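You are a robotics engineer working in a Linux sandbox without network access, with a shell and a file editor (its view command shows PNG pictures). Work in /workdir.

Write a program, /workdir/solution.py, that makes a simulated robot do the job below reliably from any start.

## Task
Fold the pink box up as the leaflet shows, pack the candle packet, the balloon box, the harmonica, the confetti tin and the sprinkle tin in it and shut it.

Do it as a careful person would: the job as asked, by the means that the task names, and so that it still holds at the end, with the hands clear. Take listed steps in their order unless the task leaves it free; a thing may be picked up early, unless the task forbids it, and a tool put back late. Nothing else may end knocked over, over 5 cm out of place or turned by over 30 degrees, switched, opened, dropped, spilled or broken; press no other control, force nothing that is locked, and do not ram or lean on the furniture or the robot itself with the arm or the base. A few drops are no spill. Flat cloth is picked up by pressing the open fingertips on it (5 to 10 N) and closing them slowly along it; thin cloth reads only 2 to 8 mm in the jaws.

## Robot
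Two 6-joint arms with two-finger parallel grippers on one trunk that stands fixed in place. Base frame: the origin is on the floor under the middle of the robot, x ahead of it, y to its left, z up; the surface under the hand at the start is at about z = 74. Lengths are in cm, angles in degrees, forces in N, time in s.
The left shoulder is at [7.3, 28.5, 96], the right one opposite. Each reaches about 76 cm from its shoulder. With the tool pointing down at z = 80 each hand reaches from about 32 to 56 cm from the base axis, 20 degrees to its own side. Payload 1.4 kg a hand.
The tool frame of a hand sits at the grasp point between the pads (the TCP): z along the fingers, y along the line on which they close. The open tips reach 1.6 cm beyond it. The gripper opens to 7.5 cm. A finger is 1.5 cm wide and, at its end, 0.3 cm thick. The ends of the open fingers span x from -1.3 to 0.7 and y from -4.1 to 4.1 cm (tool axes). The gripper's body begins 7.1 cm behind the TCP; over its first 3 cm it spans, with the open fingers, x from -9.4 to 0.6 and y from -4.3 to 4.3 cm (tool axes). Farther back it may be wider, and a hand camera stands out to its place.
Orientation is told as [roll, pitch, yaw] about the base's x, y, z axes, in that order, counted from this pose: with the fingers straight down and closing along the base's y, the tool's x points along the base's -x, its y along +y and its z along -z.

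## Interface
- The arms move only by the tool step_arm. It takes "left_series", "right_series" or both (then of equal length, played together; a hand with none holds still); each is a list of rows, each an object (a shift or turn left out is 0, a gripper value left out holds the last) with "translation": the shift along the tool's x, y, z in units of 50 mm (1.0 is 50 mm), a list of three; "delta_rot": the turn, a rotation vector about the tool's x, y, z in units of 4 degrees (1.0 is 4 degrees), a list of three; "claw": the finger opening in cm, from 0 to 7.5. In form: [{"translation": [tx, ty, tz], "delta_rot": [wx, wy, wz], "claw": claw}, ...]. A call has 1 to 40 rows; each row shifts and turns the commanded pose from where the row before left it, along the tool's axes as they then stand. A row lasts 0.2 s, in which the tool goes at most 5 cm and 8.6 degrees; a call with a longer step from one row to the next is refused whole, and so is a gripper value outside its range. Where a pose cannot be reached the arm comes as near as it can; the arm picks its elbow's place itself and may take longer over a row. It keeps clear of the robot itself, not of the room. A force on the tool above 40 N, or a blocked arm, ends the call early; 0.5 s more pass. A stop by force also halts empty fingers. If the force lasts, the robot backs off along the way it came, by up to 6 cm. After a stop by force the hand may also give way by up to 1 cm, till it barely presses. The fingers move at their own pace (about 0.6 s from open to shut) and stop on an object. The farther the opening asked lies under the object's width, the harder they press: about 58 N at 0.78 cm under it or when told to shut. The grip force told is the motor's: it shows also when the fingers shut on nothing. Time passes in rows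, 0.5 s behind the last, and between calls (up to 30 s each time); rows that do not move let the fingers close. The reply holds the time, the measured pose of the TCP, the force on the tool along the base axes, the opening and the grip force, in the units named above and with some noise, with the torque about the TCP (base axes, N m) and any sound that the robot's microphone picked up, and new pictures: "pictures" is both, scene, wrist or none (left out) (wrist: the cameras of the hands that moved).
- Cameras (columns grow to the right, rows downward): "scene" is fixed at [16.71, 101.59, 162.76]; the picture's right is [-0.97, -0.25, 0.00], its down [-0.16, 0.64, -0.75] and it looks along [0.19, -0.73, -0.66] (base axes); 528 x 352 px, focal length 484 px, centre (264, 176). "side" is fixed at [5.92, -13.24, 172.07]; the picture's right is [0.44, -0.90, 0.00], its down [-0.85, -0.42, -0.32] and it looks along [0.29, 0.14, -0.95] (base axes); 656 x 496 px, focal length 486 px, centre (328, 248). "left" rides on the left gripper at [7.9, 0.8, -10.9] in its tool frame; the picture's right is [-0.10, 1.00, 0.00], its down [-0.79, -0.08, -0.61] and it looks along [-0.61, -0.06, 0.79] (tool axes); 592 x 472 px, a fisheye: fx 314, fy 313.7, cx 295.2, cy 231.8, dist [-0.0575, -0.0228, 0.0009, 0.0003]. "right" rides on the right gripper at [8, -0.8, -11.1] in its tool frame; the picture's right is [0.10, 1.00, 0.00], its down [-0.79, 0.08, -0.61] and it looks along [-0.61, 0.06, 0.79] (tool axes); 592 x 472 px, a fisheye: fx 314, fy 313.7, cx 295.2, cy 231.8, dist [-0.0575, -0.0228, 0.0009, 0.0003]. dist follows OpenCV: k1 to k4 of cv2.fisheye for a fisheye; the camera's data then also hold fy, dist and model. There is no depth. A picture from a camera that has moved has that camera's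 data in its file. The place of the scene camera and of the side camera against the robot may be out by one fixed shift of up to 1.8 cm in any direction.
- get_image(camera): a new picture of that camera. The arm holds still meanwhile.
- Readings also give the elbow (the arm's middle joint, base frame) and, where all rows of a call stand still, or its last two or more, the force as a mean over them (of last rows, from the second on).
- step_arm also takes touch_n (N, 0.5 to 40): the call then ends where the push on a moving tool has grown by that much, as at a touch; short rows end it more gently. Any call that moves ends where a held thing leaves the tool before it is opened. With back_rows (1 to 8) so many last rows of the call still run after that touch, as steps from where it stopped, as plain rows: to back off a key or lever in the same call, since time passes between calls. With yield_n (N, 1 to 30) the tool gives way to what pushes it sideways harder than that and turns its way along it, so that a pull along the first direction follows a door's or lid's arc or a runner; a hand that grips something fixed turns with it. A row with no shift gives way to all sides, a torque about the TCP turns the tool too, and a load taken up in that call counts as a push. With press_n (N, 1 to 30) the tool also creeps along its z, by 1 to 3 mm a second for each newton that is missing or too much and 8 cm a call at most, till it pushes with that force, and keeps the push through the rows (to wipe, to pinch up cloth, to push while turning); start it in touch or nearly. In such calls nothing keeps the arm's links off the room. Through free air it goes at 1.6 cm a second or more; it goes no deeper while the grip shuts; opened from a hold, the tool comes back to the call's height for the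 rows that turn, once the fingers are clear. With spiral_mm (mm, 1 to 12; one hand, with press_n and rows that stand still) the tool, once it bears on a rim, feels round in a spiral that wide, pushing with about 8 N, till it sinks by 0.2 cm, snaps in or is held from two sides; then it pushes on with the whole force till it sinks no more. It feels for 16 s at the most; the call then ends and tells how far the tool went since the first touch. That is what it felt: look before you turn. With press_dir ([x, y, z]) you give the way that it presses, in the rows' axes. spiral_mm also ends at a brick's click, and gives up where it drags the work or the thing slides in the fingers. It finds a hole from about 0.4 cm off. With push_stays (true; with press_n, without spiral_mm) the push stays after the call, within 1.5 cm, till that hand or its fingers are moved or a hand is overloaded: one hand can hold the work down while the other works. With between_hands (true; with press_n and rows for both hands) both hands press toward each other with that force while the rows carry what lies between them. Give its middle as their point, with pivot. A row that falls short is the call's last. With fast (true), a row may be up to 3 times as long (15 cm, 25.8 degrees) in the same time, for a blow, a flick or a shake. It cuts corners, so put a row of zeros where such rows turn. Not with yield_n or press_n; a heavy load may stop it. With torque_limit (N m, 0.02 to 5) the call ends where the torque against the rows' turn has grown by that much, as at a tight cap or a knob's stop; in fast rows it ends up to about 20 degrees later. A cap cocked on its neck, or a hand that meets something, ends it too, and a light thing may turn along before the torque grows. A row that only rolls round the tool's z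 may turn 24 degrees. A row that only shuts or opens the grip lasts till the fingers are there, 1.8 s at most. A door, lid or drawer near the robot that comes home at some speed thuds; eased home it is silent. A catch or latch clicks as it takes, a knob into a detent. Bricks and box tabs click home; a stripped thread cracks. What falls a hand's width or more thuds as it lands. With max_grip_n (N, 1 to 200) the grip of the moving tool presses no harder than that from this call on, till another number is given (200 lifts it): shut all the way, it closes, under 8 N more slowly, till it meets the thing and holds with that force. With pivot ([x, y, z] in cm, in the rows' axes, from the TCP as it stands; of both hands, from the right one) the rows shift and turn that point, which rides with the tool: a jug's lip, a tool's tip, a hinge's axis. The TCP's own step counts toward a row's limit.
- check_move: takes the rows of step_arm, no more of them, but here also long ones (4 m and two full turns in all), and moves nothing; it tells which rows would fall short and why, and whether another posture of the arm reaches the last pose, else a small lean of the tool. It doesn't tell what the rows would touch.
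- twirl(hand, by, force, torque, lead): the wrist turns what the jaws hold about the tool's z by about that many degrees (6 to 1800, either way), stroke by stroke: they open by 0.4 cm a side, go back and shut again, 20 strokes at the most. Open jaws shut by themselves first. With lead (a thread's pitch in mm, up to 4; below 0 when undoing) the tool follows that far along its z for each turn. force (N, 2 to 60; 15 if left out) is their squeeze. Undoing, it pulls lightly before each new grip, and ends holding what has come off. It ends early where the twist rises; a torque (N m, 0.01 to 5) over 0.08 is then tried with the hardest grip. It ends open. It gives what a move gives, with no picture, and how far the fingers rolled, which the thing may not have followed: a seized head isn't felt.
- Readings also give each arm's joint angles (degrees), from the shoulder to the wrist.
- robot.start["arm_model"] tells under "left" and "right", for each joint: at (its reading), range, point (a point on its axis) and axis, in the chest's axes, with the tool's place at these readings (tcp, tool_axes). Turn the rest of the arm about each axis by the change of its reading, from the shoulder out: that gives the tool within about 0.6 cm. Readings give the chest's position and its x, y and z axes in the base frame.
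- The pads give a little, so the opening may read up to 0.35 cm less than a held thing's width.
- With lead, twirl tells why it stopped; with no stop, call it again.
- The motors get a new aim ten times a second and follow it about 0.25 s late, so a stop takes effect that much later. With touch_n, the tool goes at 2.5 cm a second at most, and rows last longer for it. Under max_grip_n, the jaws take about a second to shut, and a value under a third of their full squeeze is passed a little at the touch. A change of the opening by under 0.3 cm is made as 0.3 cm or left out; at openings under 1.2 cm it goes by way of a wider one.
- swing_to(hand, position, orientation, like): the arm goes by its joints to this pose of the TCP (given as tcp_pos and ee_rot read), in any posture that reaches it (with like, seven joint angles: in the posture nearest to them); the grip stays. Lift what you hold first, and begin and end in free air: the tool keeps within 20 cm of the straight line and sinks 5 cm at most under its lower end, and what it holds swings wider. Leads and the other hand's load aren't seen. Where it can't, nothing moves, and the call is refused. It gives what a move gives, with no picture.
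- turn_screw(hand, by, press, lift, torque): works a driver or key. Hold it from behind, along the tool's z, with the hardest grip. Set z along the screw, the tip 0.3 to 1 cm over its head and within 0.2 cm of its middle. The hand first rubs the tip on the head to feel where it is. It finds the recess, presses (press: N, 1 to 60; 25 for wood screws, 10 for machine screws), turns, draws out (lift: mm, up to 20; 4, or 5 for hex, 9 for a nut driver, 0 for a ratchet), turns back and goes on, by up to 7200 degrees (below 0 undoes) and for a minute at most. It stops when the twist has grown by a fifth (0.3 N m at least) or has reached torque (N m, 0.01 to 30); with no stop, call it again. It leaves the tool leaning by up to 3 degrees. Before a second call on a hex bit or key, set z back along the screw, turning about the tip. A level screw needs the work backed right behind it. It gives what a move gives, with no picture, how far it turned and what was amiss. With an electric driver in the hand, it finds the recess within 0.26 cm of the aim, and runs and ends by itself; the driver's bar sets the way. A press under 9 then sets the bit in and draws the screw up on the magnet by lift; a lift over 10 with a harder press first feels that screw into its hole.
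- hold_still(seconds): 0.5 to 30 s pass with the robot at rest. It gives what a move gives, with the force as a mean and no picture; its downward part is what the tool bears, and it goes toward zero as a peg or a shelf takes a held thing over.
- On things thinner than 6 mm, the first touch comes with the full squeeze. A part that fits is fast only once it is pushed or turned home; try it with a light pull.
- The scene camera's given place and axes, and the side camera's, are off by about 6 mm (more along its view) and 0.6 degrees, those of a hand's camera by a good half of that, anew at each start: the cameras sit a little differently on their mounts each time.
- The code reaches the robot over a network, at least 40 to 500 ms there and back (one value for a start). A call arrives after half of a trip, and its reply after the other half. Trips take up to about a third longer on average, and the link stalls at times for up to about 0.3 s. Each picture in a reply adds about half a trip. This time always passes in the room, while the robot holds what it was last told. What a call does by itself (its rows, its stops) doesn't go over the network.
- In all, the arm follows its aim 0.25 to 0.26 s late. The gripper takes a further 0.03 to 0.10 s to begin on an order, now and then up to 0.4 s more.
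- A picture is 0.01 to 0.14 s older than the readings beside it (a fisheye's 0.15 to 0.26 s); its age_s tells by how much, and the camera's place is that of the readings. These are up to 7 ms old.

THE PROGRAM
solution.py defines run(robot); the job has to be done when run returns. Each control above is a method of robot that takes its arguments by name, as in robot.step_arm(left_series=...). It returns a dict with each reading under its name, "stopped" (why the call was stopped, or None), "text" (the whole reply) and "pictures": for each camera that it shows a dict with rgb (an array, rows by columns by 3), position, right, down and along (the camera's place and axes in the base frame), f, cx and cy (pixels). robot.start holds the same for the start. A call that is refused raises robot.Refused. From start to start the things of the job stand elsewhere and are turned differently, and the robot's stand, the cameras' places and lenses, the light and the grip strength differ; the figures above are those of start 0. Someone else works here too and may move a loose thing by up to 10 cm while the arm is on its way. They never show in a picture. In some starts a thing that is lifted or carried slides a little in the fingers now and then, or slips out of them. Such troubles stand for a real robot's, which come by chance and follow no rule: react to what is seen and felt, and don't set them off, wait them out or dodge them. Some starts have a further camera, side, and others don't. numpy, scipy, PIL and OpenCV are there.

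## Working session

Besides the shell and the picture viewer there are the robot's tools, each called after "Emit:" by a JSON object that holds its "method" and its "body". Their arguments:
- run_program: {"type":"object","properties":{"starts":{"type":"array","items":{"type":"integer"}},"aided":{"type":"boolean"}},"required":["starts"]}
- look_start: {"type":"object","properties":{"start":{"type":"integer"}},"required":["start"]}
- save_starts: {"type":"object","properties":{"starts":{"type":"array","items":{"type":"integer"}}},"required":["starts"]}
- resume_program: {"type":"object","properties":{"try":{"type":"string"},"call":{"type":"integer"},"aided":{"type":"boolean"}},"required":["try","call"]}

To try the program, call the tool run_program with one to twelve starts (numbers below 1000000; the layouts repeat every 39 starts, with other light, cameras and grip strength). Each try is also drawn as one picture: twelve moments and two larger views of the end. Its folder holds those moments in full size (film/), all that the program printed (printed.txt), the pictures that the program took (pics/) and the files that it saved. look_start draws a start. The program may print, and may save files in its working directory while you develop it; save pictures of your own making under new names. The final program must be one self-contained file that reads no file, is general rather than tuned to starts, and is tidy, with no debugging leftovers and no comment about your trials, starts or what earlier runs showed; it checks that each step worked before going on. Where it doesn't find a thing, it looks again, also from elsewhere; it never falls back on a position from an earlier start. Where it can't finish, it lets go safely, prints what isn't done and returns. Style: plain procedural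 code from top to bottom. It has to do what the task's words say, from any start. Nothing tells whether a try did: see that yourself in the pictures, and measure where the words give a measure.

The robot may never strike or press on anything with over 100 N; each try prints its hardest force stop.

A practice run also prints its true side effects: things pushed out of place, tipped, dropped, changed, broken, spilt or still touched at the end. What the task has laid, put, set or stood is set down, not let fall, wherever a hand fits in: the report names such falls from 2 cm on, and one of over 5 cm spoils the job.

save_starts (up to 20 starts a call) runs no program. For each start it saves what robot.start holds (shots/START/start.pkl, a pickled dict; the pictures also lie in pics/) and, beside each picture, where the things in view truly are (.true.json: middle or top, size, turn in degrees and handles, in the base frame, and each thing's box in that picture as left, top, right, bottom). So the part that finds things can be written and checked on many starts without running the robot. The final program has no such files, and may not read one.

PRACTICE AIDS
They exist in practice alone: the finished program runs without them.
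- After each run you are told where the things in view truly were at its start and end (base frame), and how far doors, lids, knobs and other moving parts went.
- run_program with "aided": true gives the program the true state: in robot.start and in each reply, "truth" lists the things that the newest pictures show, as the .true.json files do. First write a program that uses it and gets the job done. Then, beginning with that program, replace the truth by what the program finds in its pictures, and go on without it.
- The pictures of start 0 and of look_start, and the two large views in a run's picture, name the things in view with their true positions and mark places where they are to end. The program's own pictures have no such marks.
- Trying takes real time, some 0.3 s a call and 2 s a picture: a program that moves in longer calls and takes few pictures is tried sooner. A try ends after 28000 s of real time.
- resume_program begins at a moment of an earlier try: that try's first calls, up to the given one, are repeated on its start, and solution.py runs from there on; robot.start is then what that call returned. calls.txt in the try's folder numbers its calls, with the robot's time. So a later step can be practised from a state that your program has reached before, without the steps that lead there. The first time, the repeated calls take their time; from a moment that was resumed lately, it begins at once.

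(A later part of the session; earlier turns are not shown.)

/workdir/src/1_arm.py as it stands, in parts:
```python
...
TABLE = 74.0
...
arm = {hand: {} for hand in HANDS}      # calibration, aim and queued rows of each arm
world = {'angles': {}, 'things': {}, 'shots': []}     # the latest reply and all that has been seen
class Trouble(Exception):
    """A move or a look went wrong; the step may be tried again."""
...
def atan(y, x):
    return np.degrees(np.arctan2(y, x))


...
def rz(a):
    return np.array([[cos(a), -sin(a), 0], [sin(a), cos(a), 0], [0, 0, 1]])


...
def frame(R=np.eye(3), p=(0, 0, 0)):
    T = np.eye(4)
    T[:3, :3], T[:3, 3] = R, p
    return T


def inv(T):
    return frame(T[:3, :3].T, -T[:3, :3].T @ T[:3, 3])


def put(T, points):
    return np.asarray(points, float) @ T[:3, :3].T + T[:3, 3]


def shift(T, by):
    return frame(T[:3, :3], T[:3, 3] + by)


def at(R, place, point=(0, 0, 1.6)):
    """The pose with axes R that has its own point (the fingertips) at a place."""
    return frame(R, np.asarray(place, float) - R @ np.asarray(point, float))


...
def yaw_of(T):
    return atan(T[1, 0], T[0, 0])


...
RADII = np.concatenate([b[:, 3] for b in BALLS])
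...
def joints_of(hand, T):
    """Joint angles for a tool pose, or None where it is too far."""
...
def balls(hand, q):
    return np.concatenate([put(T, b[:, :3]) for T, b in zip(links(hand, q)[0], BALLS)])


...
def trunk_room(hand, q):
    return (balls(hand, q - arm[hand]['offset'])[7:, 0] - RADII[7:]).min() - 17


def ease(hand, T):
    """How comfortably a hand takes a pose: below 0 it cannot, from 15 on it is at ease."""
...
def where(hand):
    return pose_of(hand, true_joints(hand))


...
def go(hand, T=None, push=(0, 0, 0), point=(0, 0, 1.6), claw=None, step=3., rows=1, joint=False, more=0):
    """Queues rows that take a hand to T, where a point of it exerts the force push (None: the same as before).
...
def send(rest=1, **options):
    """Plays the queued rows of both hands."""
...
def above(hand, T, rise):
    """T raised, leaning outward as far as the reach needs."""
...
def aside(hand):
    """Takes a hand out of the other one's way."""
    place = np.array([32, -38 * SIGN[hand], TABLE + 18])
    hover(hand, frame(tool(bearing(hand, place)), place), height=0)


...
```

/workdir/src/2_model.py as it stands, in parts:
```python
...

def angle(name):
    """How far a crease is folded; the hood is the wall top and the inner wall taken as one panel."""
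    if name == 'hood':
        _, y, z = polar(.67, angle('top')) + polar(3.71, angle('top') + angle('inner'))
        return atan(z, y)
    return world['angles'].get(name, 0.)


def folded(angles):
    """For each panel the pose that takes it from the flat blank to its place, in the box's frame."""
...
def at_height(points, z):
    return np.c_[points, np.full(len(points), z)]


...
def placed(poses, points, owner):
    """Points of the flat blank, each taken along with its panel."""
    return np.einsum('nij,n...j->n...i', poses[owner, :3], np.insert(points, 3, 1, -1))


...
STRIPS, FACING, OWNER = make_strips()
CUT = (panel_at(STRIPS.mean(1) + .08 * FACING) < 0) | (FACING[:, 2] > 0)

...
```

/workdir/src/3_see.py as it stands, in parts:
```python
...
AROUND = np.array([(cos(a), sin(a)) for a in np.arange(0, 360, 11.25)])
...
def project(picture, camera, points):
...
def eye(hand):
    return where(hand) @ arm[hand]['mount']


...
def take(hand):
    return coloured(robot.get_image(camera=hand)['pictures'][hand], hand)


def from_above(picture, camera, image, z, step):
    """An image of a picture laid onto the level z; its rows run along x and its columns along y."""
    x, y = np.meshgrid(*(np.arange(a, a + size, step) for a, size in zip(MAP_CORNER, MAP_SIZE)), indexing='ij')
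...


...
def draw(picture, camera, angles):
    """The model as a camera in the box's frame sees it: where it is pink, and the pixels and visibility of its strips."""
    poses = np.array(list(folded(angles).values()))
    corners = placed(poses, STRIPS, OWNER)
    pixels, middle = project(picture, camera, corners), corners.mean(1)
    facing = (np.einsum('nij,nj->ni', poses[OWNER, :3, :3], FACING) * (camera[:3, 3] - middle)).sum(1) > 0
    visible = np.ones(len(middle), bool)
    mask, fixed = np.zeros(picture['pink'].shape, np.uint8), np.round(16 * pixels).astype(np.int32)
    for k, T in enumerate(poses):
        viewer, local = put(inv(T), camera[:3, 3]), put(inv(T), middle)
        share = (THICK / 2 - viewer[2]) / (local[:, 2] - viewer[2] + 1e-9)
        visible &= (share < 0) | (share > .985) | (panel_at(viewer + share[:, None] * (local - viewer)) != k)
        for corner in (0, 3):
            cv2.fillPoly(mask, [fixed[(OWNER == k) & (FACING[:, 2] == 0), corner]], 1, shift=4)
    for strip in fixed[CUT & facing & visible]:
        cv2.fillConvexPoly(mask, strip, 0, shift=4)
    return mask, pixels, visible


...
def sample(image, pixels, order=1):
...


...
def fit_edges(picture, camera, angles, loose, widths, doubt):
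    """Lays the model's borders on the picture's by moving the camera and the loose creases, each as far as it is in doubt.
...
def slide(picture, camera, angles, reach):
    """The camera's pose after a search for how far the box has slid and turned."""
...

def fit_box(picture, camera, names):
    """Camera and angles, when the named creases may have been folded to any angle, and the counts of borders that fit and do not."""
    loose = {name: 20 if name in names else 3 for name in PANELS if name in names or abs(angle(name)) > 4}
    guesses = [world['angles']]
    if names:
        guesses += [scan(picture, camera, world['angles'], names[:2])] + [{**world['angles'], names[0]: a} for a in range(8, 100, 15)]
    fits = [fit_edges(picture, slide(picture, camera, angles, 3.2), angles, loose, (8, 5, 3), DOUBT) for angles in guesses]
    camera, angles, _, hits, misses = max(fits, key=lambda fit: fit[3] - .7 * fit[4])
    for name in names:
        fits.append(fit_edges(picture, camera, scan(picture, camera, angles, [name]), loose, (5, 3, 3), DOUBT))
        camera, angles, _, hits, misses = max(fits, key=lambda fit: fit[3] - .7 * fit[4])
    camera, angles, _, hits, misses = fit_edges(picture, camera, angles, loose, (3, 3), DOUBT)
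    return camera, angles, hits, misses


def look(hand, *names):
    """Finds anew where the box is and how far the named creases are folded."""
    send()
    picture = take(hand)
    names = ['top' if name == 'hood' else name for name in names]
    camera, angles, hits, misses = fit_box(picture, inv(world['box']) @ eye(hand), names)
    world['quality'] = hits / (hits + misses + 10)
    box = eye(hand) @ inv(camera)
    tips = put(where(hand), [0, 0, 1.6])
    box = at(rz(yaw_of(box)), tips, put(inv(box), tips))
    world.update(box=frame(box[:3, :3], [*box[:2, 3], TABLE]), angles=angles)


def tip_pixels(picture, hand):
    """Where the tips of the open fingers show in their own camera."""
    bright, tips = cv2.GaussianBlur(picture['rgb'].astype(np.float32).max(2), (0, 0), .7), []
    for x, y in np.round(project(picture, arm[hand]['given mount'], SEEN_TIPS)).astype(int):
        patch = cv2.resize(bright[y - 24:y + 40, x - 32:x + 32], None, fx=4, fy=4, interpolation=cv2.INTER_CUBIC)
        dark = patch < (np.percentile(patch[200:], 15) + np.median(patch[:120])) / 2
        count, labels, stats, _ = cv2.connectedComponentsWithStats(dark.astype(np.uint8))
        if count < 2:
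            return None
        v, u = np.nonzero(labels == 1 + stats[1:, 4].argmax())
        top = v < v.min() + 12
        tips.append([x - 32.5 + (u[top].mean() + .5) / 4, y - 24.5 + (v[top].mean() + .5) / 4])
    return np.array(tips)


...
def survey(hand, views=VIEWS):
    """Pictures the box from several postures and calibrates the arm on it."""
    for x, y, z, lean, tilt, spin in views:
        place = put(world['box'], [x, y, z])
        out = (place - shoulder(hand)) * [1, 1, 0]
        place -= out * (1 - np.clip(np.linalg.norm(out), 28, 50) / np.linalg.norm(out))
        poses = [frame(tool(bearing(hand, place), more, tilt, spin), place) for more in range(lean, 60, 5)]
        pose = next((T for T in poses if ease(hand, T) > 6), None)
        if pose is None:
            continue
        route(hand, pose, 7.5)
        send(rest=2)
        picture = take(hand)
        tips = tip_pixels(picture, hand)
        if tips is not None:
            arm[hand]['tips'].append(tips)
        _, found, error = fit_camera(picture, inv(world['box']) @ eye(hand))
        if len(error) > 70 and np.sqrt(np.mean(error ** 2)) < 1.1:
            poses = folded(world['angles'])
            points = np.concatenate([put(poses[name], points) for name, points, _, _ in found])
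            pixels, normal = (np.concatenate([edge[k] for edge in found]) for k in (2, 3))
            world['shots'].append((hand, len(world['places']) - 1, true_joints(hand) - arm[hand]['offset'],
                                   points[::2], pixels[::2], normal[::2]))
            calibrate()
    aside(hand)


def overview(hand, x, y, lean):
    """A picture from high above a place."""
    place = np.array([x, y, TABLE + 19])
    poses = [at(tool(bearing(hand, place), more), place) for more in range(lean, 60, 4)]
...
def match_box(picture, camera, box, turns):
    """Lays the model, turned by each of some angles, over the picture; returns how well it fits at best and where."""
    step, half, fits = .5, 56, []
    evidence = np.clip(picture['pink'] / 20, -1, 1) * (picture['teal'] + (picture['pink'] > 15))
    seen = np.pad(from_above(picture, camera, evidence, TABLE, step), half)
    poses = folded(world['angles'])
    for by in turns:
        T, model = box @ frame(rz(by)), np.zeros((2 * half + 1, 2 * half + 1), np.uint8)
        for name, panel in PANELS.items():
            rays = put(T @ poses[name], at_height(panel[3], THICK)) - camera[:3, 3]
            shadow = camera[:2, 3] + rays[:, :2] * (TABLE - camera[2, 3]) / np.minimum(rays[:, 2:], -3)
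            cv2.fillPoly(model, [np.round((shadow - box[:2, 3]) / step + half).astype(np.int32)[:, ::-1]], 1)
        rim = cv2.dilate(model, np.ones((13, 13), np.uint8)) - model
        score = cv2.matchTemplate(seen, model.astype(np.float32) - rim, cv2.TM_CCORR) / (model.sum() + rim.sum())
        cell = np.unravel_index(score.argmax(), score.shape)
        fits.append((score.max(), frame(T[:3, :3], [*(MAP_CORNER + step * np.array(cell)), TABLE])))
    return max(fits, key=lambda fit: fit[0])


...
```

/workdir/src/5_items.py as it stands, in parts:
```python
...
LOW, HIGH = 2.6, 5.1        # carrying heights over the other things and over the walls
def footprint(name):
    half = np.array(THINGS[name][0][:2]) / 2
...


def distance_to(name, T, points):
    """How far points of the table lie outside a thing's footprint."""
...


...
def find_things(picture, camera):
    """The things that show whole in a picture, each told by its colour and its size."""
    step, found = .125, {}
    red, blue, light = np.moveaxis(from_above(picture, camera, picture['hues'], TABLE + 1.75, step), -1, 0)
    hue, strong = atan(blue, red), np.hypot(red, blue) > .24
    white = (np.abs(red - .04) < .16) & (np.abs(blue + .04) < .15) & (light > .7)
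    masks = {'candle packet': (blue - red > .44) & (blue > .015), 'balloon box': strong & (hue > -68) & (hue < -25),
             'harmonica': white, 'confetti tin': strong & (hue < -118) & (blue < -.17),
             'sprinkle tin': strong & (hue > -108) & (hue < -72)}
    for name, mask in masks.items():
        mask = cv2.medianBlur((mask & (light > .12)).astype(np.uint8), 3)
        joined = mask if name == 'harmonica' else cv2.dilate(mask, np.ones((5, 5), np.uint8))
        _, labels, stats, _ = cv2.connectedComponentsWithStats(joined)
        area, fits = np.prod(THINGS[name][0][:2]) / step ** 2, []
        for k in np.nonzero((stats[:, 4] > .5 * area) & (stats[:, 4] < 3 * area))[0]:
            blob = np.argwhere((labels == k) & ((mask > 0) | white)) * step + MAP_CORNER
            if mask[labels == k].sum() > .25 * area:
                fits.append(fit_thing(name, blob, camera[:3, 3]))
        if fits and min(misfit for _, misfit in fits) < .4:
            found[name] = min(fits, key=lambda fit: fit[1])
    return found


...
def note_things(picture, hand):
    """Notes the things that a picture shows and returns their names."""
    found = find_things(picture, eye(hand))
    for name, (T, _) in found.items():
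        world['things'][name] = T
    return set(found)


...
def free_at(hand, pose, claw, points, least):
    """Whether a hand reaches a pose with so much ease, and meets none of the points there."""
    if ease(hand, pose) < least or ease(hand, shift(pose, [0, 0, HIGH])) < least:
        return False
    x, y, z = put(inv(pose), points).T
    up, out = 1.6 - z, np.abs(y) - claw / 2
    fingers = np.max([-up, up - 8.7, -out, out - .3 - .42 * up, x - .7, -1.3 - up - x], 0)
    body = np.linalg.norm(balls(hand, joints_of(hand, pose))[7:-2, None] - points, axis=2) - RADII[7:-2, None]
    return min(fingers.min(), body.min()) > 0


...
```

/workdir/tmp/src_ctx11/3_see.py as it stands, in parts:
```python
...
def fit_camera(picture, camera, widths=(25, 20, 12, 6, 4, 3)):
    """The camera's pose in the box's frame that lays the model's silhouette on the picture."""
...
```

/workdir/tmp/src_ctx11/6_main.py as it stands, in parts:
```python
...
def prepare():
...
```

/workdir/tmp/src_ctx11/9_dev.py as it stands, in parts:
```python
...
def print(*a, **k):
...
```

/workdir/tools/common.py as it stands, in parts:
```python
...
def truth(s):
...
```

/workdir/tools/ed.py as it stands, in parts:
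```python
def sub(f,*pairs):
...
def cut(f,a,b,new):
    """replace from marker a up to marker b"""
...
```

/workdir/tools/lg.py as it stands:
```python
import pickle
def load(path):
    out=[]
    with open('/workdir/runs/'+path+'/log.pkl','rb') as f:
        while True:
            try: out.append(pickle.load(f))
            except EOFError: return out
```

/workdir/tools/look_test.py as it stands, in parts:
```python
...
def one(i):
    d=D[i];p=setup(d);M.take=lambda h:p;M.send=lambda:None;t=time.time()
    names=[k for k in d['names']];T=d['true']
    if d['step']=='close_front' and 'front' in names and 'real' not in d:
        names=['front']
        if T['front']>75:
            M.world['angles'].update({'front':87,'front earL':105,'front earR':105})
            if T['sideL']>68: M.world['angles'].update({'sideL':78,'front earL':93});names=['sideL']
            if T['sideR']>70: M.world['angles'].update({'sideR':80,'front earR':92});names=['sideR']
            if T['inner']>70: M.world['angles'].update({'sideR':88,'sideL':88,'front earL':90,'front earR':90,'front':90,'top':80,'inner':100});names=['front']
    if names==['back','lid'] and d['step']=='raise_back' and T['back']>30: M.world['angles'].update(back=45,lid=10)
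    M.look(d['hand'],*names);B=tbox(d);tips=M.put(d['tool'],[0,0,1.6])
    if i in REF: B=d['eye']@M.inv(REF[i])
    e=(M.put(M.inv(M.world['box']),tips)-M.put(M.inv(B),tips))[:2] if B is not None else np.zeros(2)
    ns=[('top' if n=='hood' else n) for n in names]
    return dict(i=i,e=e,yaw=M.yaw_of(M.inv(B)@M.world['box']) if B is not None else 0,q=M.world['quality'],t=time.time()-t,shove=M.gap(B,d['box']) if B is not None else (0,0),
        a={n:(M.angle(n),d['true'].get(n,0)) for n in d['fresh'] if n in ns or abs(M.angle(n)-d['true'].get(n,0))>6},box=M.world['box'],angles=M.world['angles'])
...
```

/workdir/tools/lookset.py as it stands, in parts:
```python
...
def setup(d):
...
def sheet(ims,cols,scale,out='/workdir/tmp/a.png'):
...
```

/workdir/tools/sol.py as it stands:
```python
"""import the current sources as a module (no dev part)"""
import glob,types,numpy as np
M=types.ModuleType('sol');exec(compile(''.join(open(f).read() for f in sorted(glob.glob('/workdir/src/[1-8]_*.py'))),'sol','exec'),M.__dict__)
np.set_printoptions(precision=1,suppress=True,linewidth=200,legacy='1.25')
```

```bash
cd /workdir && grep -E "PACK_ALL|FAILED" runs/117_start31/trace.txt | cut -c1-900; grep -E "CLEAR|FAILED" runs/117_start30/trace.txt | cut -c1-700; cat tools/things_test.py | head -30; cat tmp/plan.py
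```

```text
PACK_ALL 434: move_thing(candle packet) (can0.7 bal0.6 con0.5) (spr0.1 con0.2) move_thing(balloon box) (har24.8 spr1.2 bal1.0 con1.3) (can0.3 spr0.2 bal0.2 con0.3) move_thing(harmonica) (can0.3 spr0.2 con0.2) scan_table (bal0.8 con0.6) (har1.2 spr1.1 bal1.2 con1.2) (har24.8 spr1.2 con1.4) { packing the harmonica: there is no way to take the harmonica } recover move_thing(harmonica) { packing the harmonica: there is no way to take the harmonica } recover move_thing(harmonica) { packing the harmonica: there is no way to take the harmonica } recover move_thing(harmonica) { packing the harmonica: there is no way to take the harmonica } recover move_thing(harmonica) { packing the harmonica: there is no way to take the harmonica } recover 
FAILED packing the harmonica ['pack_all', 'pack', 'insist'] recover 
CLEAR_WAY 41: move_thing(confetti tin) (con0.9) (bal1.4 con1.6 can1.2) move_thing(sprinkle tin) (spr1.1) { clearing the table: row 1 (row 1: the arm would meet the robot's body; short by 2.8 cm and } recover move_thing(sprinkle tin) { clearing the table: row 13 (row 13: the arm would meet the robot's body; short by 0.4 cm a } recover move_thing(sprinkle tin) (spr1.0) { clearing the table: row 1 (row 1: the arm would meet the robot's body; short by 0.6 cm and } recover move_thing(sprinkle tin) { clearing the table: row 12 (row 12: the arm would meet the robot's body; short by 0.5 cm a } recover move_thing(sprinkle tin) (spr1.1) { clearing the table: row 1 (row 1: the arm would meet the robot'
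FAILED clearing the table ['clear_way', 'insist'] recover 
import sys,time;sys.path.insert(0,'tools')
from common import *; from sol import M
M.world.update(box=M.frame(p=[0,0,74]),far=70)
tot={n:[0,0] for n in M.THINGS}
for s in range(39):
    st=start(s);t0=time.time()
    for h in ('right','left'):
        p=M.coloured(st['pictures'][h],h);cam=M.camera_of(p)
        tr={t['name']:t for t in json.load(open(f'shots/{s}/pics/000_{h}.true.json'))['things']}; T=truth(s)
        f=M.find_things(p,cam);out=[]
        for n in M.THINGS:
            if n in f:
                d=f[n][0][:2,3]-T[n]['centre'][:2]; dy=(M.yaw_of(f[n][0])-T[n]['yaw']+(n!='harmonica')*90+90)%180-90
                out.append(f"{n[:3]} {d[0]:.1f},{d[1]:.1f} e{100*f[n][1]:.0f}"+('' if 'tin' in n else f'/{dy:.0f}')+('  FALSE' if np.hypot(*d)>6 else ''));tot[n][0]+=1
            elif n in tr and 'box' in tr[n]: out.append(f"{n[:3]} MISS{tr[n]['box'][:2]}");tot[n][1]+=1
        if h=='right' or any('FALSE' in o for o in out): print(s,h[0],' | '.join(out))
print(tot,time.time()-t0)
import sys,time;sys.path.insert(0,'tools')
from common import *; from sol import M
W=M.world
for s in map(int,sys.argv[1:]) if sys.argv[1:] else range(39):
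    st=start(s);t0=time.time();T=truth(s);b=T['pink box']
    W.update(box=M.frame(M.rz(b['yaw']),[*b['centre'][:2],74]),angles={},table=0)
    W['things']={n:M.frame(M.rz(0 if 'tin' in n else T[n]['yaw']+(n!='harmonica')*90),[*T[n]['centre'][:2],74]) for n in M.THINGS}
    for h in M.HANDS:
        pl=np.array([32,-38*M.SIGN[h],92]);M.arm[h]['offset']=np.zeros(6);M.arm[h]['aim']=M.frame(M.tool(M.bearing(h,pl)),pl)
    for c in st['pictures']:
        p=M.coloured(st['pictures'][c],'left');W['table']=np.maximum(W['table'],M.from_above(p,M.camera_of(p),p['teal'],74,1.))
    W['room']=M.table_room();lane=M.choose_lane();o=[f"lane {lane:.0f}({max(min(b['centre'][0]+3,40),37,b['centre'][0]-10.5):.0f}) r{min(M.room_at(lane+3,y) for y in range(0,44,4)):.0f}"]
    def do(n,pl):
        h,hold,w,end=pl;P=W['things'][n];W['things'][n]=end@M.inv(hold);lean=np.degrees(np.arccos(-hold[2,2]))
        o.append(f"{n[:3]}{'L' if h=='left' else ''}{'' if abs(lean-20)<1 else '%.0f'%lean}"+('' if M.on_floor(end[:3,3]) else '>%.0f,%.0f'%tuple(W['things'][n][:2,3])))
    for k in range(9):
        names=sorted((n for n,P in W['things'].items() if P[1,3]>-10.5),key=lambda n:-np.linalg.norm(W['things'][n][:3,3]-M.shoulder('right')))
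        if not names: break
        for n in names:
            pl=M.plan_staging(n)
            if pl: do(n,pl);break
        else: o.append('STUCK'+str(names));break
    W['box']=M.frame(M.rz(10),[min(lane,42),2.5,74]);o.append('||')
    W['angles']={'sideL':90,'sideR':90,'front':90,'top':90,'inner':90,'back':45,'lid':8,'flap':50,'wingL':90,'wingR':90,**{k+e:90 for k in('front ear','back ear') for e in 'LR'}}
    for n in M.THINGS:
        for k in range(4):
            pl=M.plan_move(n,W['things'][n],M.slot(n),least=3) or M.plan_staging(n)
            if not pl: o.append('NONE'+n);break
            do(n,pl)
            if M.on_floor(pl[3][:3,3]): break
        else: o.append('LOOP')
    print(s,' '.join(o),'%.0fs'%(time.time()-t0))
```

```bash
cd /workdir && cat > tools/thingset.py <<'E'
"""thingset.py RUN.. : rerun find_things on logged 'things' pictures; report false finds and misses"""
import sys,glob,os;sys.path.insert(0,'/workdir/tools')
from lookset import *
from lg import load
def entries(run):
    pics=[p for p in sorted(glob.glob(f'/workdir/runs/{run}/pics/*.png'),key=lambda p:int(os.path.basename(p).split('_')[0])) if '/000_' not in p];k=-1
    for e in load(run):
        if e[0]=='call': k+=e[2]=='get_image'
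        if e[0]=='things': yield dict(e[4],run=run,n=e[1],hand=e[2],pic=pics[k])
if __name__=='__main__':
  ims=[]
  for run in sys.argv[1:]:
    for d in entries(run):
        p=setup(d);f=M.find_things(p,d['eye']);t={x['name']:x for x in d['truth'] or []}
        for n,(T,e) in f.items():
            off=np.linalg.norm(T[:2,3]-t[n]['centre'][:2]) if n in t else -1
            if off>3 or off<0:
                print(run,d['n'],n,T[:2,3],'%.2f'%e,'%.1f'%off);im=p['rgb'].copy();cv2.circle(im,tuple(M.project(p,d['eye'],T[:3,3]+[0,0,1.7]).astype(int)),25,(255,0,0),2);ims.append(im)
  if ims: sheet(ims[:6],3,.6)
E
python tools/thingset.py $(ls runs | grep -E '^11[67]_'); python - <<'E'
import sys;sys.path.insert(0,'/workdir/tools')
from lg import load
from sol import *
import pickle
a,w,_=pickle.load(open('/workdir/runs/117_start30/prepare.ck','rb'));M.arm.update(a);M.world.update(w)
for e in load('117_start30'):
    if e[0]=='call' and any('out of reach' in k for k in e[4]):
        r=e[4];q=np.delete(np.array(r['right_joint angles']),2);B=M.balls('right',q);k=(B[7:,0]-M.RADII[7:]).argmin()+7
        print(e[1],q,r['right_tcp_pos'],'room %.1f'%M.trunk_room('right',q+a['right']['offset']),k,B[k],[str(v)[:110] for k,v in r.items() if 'out of reach' in k])
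E
```

```text
117_start0 38 confetti tin [ 47.4 -14.8] 0.27 6.0
117_start0 40 candle packet [25.5 -8.2] 0.24 4.0
117_start0 40 sprinkle tin [ 26.8 -20.7] 0.16 5.8
117_start10 62 harmonica [45.4 -1.1] 0.35 4.0
117_start10 62 confetti tin [ 51.4 -10.1] 0.28 3.4
117_start10 76 harmonica [45.9 -1.3] 0.34 3.7
117_start10 103 harmonica [ 47.8 -14.4] 0.35 3.6
117_start10 115 harmonica [ 48.1 -15.5] 0.32 3.7
117_start2 37 balloon box [ 67.9 -16.7] 0.30 3.6
117_start2 37 harmonica [80.7 58.5] 0.12 81.3
117_start2 57 harmonica [ 49.5 -19. ] 0.34 3.6
117_start2 57 sprinkle tin [46.9 -8.8] 0.19 3.3
117_start2 70 harmonica [ 49.8 -19.3] 0.33 3.5
117_start27 42 balloon box [ 56.  -22.8] 0.32 4.4
117_start27 44 confetti tin [ 35.3 -30.9] 0.27 5.8
117_start27 47 sprinkle tin [ 41.2 -27.8] 0.12 3.1
117_start31 37 harmonica [71.5 -3.5] 0.38 25.9
117_start31 449 harmonica [42.6  0.3] 0.34 25.2
117_start31 467 harmonica [42.4  0.3] 0.17 25.2
117_start33 59 harmonica [ 59.  -14.5] 0.18 3.6
117_start33 59 confetti tin [60.6 -7.8] 0.38 3.5
58 [  60.5   50.9   71.6   71.7   44.5 -114.5] [19.22, 11.67, 82.85] room 0.3 13 [19.5  7.8 93.9] ["row 1 (row 1: the arm would meet the robot's body; short by 2.8 cm and 1.0 degrees)"]
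62 [  60.5   51.3   71.2   71.6   43.9 -114.1] [19.09, 11.92, 82.8] room 0.3 13 [19.5  8.  93.9] ["row 13 (row 13: the arm would meet the robot's body; short by 0.4 cm and 0.0 degrees)"]
70 [  60.3   56.1   74.4   64.    43.9 -114.6] [19.19, 11.72, 77.85] room 0.4 13 [19.6  7.8 88.9] ["row 1 (row 1: the arm would meet the robot's body; short by 0.6 cm and 1.0 degrees)"]
74 [  60.1   51.3   72.1   71.2   43.9 -114.1] [19.25, 11.5, 82.41] room 0.4 13 [19.6  7.7 93.5] ["row 12 (row 12: the arm would meet the robot's body; short by 0.5 cm and 1.0 degrees)"]
80 [  60.7   52.1   71.4   71.2   44.  -114.1] [18.95, 11.78, 82.08] room 0.1 13 [19.3  8.  93.2] ["row 1 (row 1: the arm would meet the robot's body; short by 1.8 cm and 0.0 degrees)"]
84 [  60.3   51.    71.    71.8   43.7 -113.9] [19.3, 11.92, 83.1] room 0.4 13 [19.6  8.  94.2] ["row 12 (row 12: the arm would meet the robot's body; short by 0.5 cm and 1.0 degrees)"]
90 [  60.6   55.1   73.    66.2   43.7 -114.2] [19.09, 12.0, 79.18] room 0.3 13 [19.5  8.1 90.2] ["row 2 (row 2: the arm would meet the robot's body; short by 1.2 cm and 0.0 degrees)"]
93 [  60.8   49.7   71.3   71.8   44.1 -114.6] [19.07, 12.15, 83.86] room 0.1 13 [19.3  8.  94.9] ["row 13 (row 13: the arm would meet the robot's body; short by 0.3 cm and 0.0 degrees)"]
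```

View /workdir/tmp/a.png

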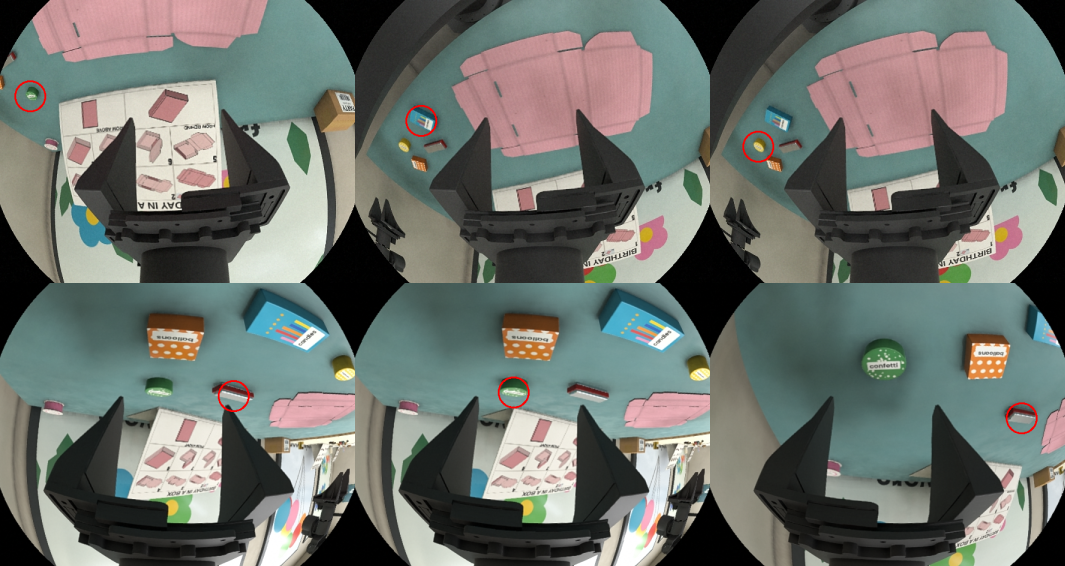

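```bash
cd /workdir && python - <<'E'
import sys;sys.path.insert(0,'tools')
from ed import *
# ---- things
sub('5_items.py',"""    masks = {'candle packet': (blue - red > .44) & (blue > .015), 'balloon box': strong & (hue > -68) & (hue < -25),
             'harmonica': white, 'confetti tin': strong & (hue < -118) & (blue < -.17),
             'sprinkle tin': strong & (hue > -108) & (hue < -72)}
""","""    masks = {'candle packet': (blue - red > .44) & (blue > .015), 'balloon box': strong & (hue > -68) & (hue < -25),
             'confetti tin': strong & (hue < -118) & (blue < -.17), 'sprinkle tin': strong & (hue > -108) & (hue < -72),
             'harmonica': white}
""","""        if fits and min(misfit for _, misfit in fits) < .4:
            found[name] = min(fits, key=lambda fit: fit[1])
    return found
""","""        fits = [(T, error) for T, error in fits if error < .4 and plausible(name, T, picture, camera, found)]
        if fits:
            found[name] = min(fits, key=lambda fit: fit[1])[0]
    return found


def plausible(name, T, picture, camera, found):
    \"\"\"Whether a find is seen steeply enough, lies on the table or in the box, and is not the label of another thing.\"\"\"
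    x, y, z = camera[:3, 3] - T[:3, 3]
    around = project(picture, camera, put(T, at_height(footprint(name) + 1.5 * AROUND, 0)))
    ground = sample(picture['teal'], around, 0) + (sample(picture['evidence'], around, 0) > 0)
    others = {**world['things'], **found} if name == 'harmonica' else {}
    return (atan(z, np.hypot(x, y)) > 28 and ground.mean() > .25
            and all(distance_to(thing, U, T[:2, 3]) > 0 for thing, U in others.items() if thing != name))
""","""    for name, (T, _) in found.items():
        world['things'][name] = T
""","    world['things'].update(found)\n",
"""    if ease(hand, pose) < least or ease(hand, shift(pose, [0, 0, HIGH])) < least:
        return False
""","""    for T in (pose, shift(pose, [0, 0, HIGH])):
        if ease(hand, T) < least or trunk_room(hand, joints_of(hand, T)) < 1.3:
            return False
""")
sub('/workdir/tools/thingset.py',"for n,(T,e) in f.items():","for n,T in f.items():","'%.2f'%e,","","        p=setup(d);","        M.world['things']={x['name']:M.frame(M.rz(x['yaw']+90),x['centre']) for x in d['truth'] or [] if x['name'] in M.THINGS};p=setup(d);",
"        for n,T in f.items():","        tot+=len(f)\n        for n,T in f.items():","  ims=[]\n","  ims=[];tot=0\n","  if ims:","  print(tot)\n  if ims:")
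# ---- vision
sub('3_see.py',"    visible = np.ones(len(middle), bool)\n","    visible = ~(TUCKED & (angles.get('inner', 0) > 80))\n",
"""    best = []
""" if False else "def fit_box(picture, camera, names):","def fit_box(picture, camera, names, or_else):",
"""    loose = {name: 20 if name in names else 3 for name in PANELS if name in names or abs(angle(name)) > 4}
    guesses = [world['angles']]
""","""    def merit(fit):
        return fit[3] - .7 * fit[4] - .1 * sum(abs(fit[1].get(name, 0) - angle(name)) for name in names)

    loose = {name: 20 if name in names else .3 if name in LOCKED and angle('inner') > 80 else 3
             for name in PANELS if name in names or abs(angle(name)) > 4}
    guesses = [world['angles']] + [{**world['angles'], **angles} for angles in or_else]
""","    camera, angles, _, hits, misses = max(fits, key=lambda fit: fit[3] - .7 * fit[4])\n    for name","    camera, angles, *_ = max(fits, key=merit)\n    for name",
"        camera, angles, _, hits, misses = max(fits, key=lambda fit: fit[3] - .7 * fit[4])\n","        camera, angles, *_ = max(fits, key=merit)\n")
cut('3_see.py',"def look(","def tip_pixels(",'''def look(hand, *names, or_else=()):
    """Finds anew where the box is and how far the named creases are folded; or_else lists other states that it may be in.

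    Where the picture is not as expected, the hand looks again from higher up and searches more widely.
    """
    send()
    names, claw = ['top' if name == 'hood' else name for name in names], arm[hand]['claw']
    for again, least in enumerate((1.2, 1., .7)):
        if again:
            go(hand, above(hand, arm[hand]['aim'], 5), claw=7.5)
            send(rest=2)
        picture, boxes = take(hand), [world['box']]
        if again:
            boxes.append(match_box(picture, eye(hand), world['box'], range(-40, 41, 4))[1])
        camera, angles, hits, misses = max((fit_box(picture, inv(box) @ eye(hand), names, or_else) for box in boxes),
                                           key=lambda fit: fit[2] - .7 * fit[3])
        world['quality'] = hits, misses
        if hits > max(35, least * misses):
            break
    else:
        raise Trouble('the box does not look as it should')
    if again:
        go(hand, claw=claw, rows=3)
    tips, box = put(where(hand), [0, 0, 1.6]), eye(hand) @ inv(camera)
    box = at(rz(yaw_of(box)), tips, put(inv(box), tips))
    world.update(box=frame(box[:3, :3], [*box[:2, 3], TABLE]), angles=angles)


''')
sub('3_see.py',"""        _, found, error = fit_camera(picture, inv(world['box']) @ eye(hand))
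        if len(error) > 70 and np.sqrt(np.mean(error ** 2)) < 1.1:
            poses = folded(world['angles'])
            points = np.concatenate([put(poses[name], points) for name, points, _, _ in found])
            pixels, normal = (np.concatenate([edge[k] for edge in found]) for k in (2, 3))
""","""        camera = slide(picture, inv(world['box']) @ eye(hand), world['angles'], 4.)
        loose = {name: 2 for name in PANELS if abs(angle(name)) > 4}
        _, angles, (points, owner, pixels, normal), hits, misses = fit_edges(picture, camera, world['angles'], loose,
                                                                             (20, 14, 8, 5, 3, 3), (1.5, 1.5, 1.5, 3, 3, 3))
        if hits > max(70, 1.5 * misses):
            points = placed(np.array(list(folded(angles).values())), points, owner)
""","    aside(hand)\n\n\ndef overview","    aside(hand)\n    if sum(shot[0] == hand for shot in world['shots']) < 3:\n        raise Trouble(f'the {hand} hand has not seen enough of the blank')\n\n\ndef overview",
"    evidence = np.clip(picture['pink'] / 20, -1, 1) * (picture['teal'] + (picture['pink'] > 15))\n    seen = np.pad(from_above(picture, camera, evidence, TABLE, step), half)",
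"    seen = np.pad(from_above(picture, camera, picture['evidence'], TABLE, step), half)")
sub('2_model.py',"CUT = (panel_at","TUCKED = (FACING[:, 2] > 0) | np.isin(OWNER, [k for k, name in enumerate(PANELS) if name.startswith('front ear')])\nCUT = (panel_at",
"def angle(name):","LOCKED = {'front': 89, 'top': 90, 'inner': 89, 'sideL': 89, 'sideR': 89, 'front earL': 90, 'front earR': 90}\n\n\ndef angle(name):")
sub('/workdir/tools/look_test.py',"M.world['quality'],","M.world['quality'][0]/(10+sum(M.world['quality'])),","M.send=lambda:None;","M.send=M.go=lambda *a,**k:None;M.above=lambda *a:None;M.arm[d['hand']].update(claw=0,aim=0);",
"    M.look(d['hand'],*names);B","    try: M.look(d['hand'],*names,or_else=alt)\n    except M.Trouble: pass\n    B","T=d['true']\n","T=d['true'];alt=d.get('or_else',())\n",
"'top':80,'inner':100});names=['front']","'top':T['top'],'inner':T['inner']});names=[]\n        if d['angles'].get('inner',0)>80: names=[]\n        if names==[] or d['angles'].get('front',0)>80>T['front']: names=[];M.world['angles'].update(M.LOCKED);alt=[{'front':52,'top':38,'inner':56,'sideL':67,'sideR':67,'front earL':75,'front earR':75}]")
E
export OMP_NUM_THREADS=1 OPENBLAS_NUM_THREADS=1; python tools/thingset.py $(ls runs | grep -E '^11[67]_'); python tools/look_test.py "d['gauge'] is not None and d['step'] in ('close_front','raise_back','place_box') and not 45<d['true']['inner']<70" .3 8 50;python tmp/plan.py | grep -E "STUCK|NONE|LOOP|^30 "
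```

```text
117_start0 38 confetti tin [ 47.4 -14.8] 6.0
117_start0 40 candle packet [25.5 -8.2] 4.0
117_start0 40 sprinkle tin [ 26.8 -20.7] 5.8
117_start10 76 harmonica [45.9 -1.3] 3.7
117_start10 103 harmonica [ 47.8 -14.4] 3.6
117_start10 115 harmonica [ 48.1 -15.5] 3.7
117_start2 37 balloon box [ 67.9 -16.7] 3.6
117_start2 70 harmonica [ 49.8 -19.3] 3.5
117_start27 44 confetti tin [ 35.3 -30.9] 5.8
117_start27 47 sprinkle tin [ 41.2 -27.8] 3.1
117_start31 37 harmonica [71.5 -3.5] 25.9
498
98 t 0.8 pos mm [0.6 1.5 4.1] ang [ 0.8 18.9 91.3] q [60.1 75.8 86.3]
18 bad
89 116/3 302 l e=-0.00,-0.11 y-0.0 q0.84 sh0.6/1 top=90/70 inner=89/108
143 116/32 270 l e=0.03,-0.11 y-0.3 q0.83 sh0.4/1 top=90/74 inner=89/105
172 116/32 383 l e=0.03,-0.04 y0.1 q0.91 sh0.2/1 back earR=0/91
176 116/32 402 l e=0.04,-0.07 y0.1 q0.76 sh0.1/1 back earL=-7/92
179 116/32 412 l e=0.04,-0.04 y0.2 q0.87 sh0.2/0 flap=46/36 lid=-10/-1
180 116/32 415 l e=0.09,-0.16 y0.1 q0.86 sh0.3/1 back=18/42 lid=38/7
255 117/10 329 l e=-0.13,-0.13 y0.4 q0.85 sh0.3/1 top=90/77 inner=89/102
426 117/23 188 r e=0.16,0.29 y0.3 q0.85 sh0.5/1 top=73/57 front=-6/5
430 117/23 255 l e=0.00,-0.07 y-0.1 q0.82 sh0.4/1 top=90/71 inner=89/104
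431 117/23 259 l e=-0.02,-0.07 y-0.2 q0.87 sh0.2/0 top=90/71 inner=89/103
432 117/23 261 l e=0.07,0.01 y0.1 q0.84 sh0.2/0 top=90/71 inner=89/103
482 117/31 302 l e=0.00,-0.03 y-0.3 q0.82 sh0.2/1 top=90/75 inner=89/104
507 117/31 391 l e=0.01,-0.04 y0.1 q0.93 sh0.4/0 back earR=0/91
509 117/31 400 l e=-0.40,0.03 y-0.0 q0.82 sh0.2/1 
510 117/31 402 l e=-0.50,-0.00 y-0.1 q0.80 sh0.0/0 
511 117/31 406 l e=-0.31,0.05 y0.1 q0.81 sh0.2/0 
513 117/31 415 l e=0.06,-0.05 y0.1 q0.76 sh0.3/1 back earL=17/92
517 117/31 426 l e=-0.03,0.10 y-0.1 q0.89 sh0.6/1 back=22/42 lid=33/8Traceback (most recent call last):
  File "/workdir/tmp/plan.py", line 11, in <module>
    p=M.coloured(st['pictures'][c],'left');W['table']=np.maximum(W['table'],M.from_above(p,M.camera_of(p),p['teal'],74,1.))
  File "sol", line 647, in coloured
  File "sol", line 668, in clear_view
  File "sol", line 230, in opening
KeyError: 'now'
```

```bash
cd /workdir && python - <<'E'
import sys;sys.path.insert(0,'/workdir/tools')
from thingset import *
ims=[]
for run,n in (('117_start31',37),('117_start10',103),('117_start2',70)):
    d=[d for d in entries(run) if d['n']==n][0];p=setup(d);M.world['things']={};T=M.find_things(p,d['eye'])['harmonica'];im=p['rgb'].copy()
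    cv2.polylines(im,[M.project(p,d['eye'],M.put(T,M.at_height(M.footprint('harmonica'),1.7))).astype(np.int32)],True,(255,0,0),1);ims.append(im)
    x,y,z=d['eye'][:3,3]-T[:3,3];print(M.atan(z,np.hypot(x,y)))
sheet(ims,3,.85)
from common import truth
P=np.array([[truth(s)[n]['centre'][:2] for n in M.THINGS] for s in range(39)]).reshape(-1,2);print(P.min(0),P.max(0))
E
```

```text
30.37229625044196
28.706124237396626
34.545419397340936
[ 18.4 -32.4] [72.1 21.7]
```

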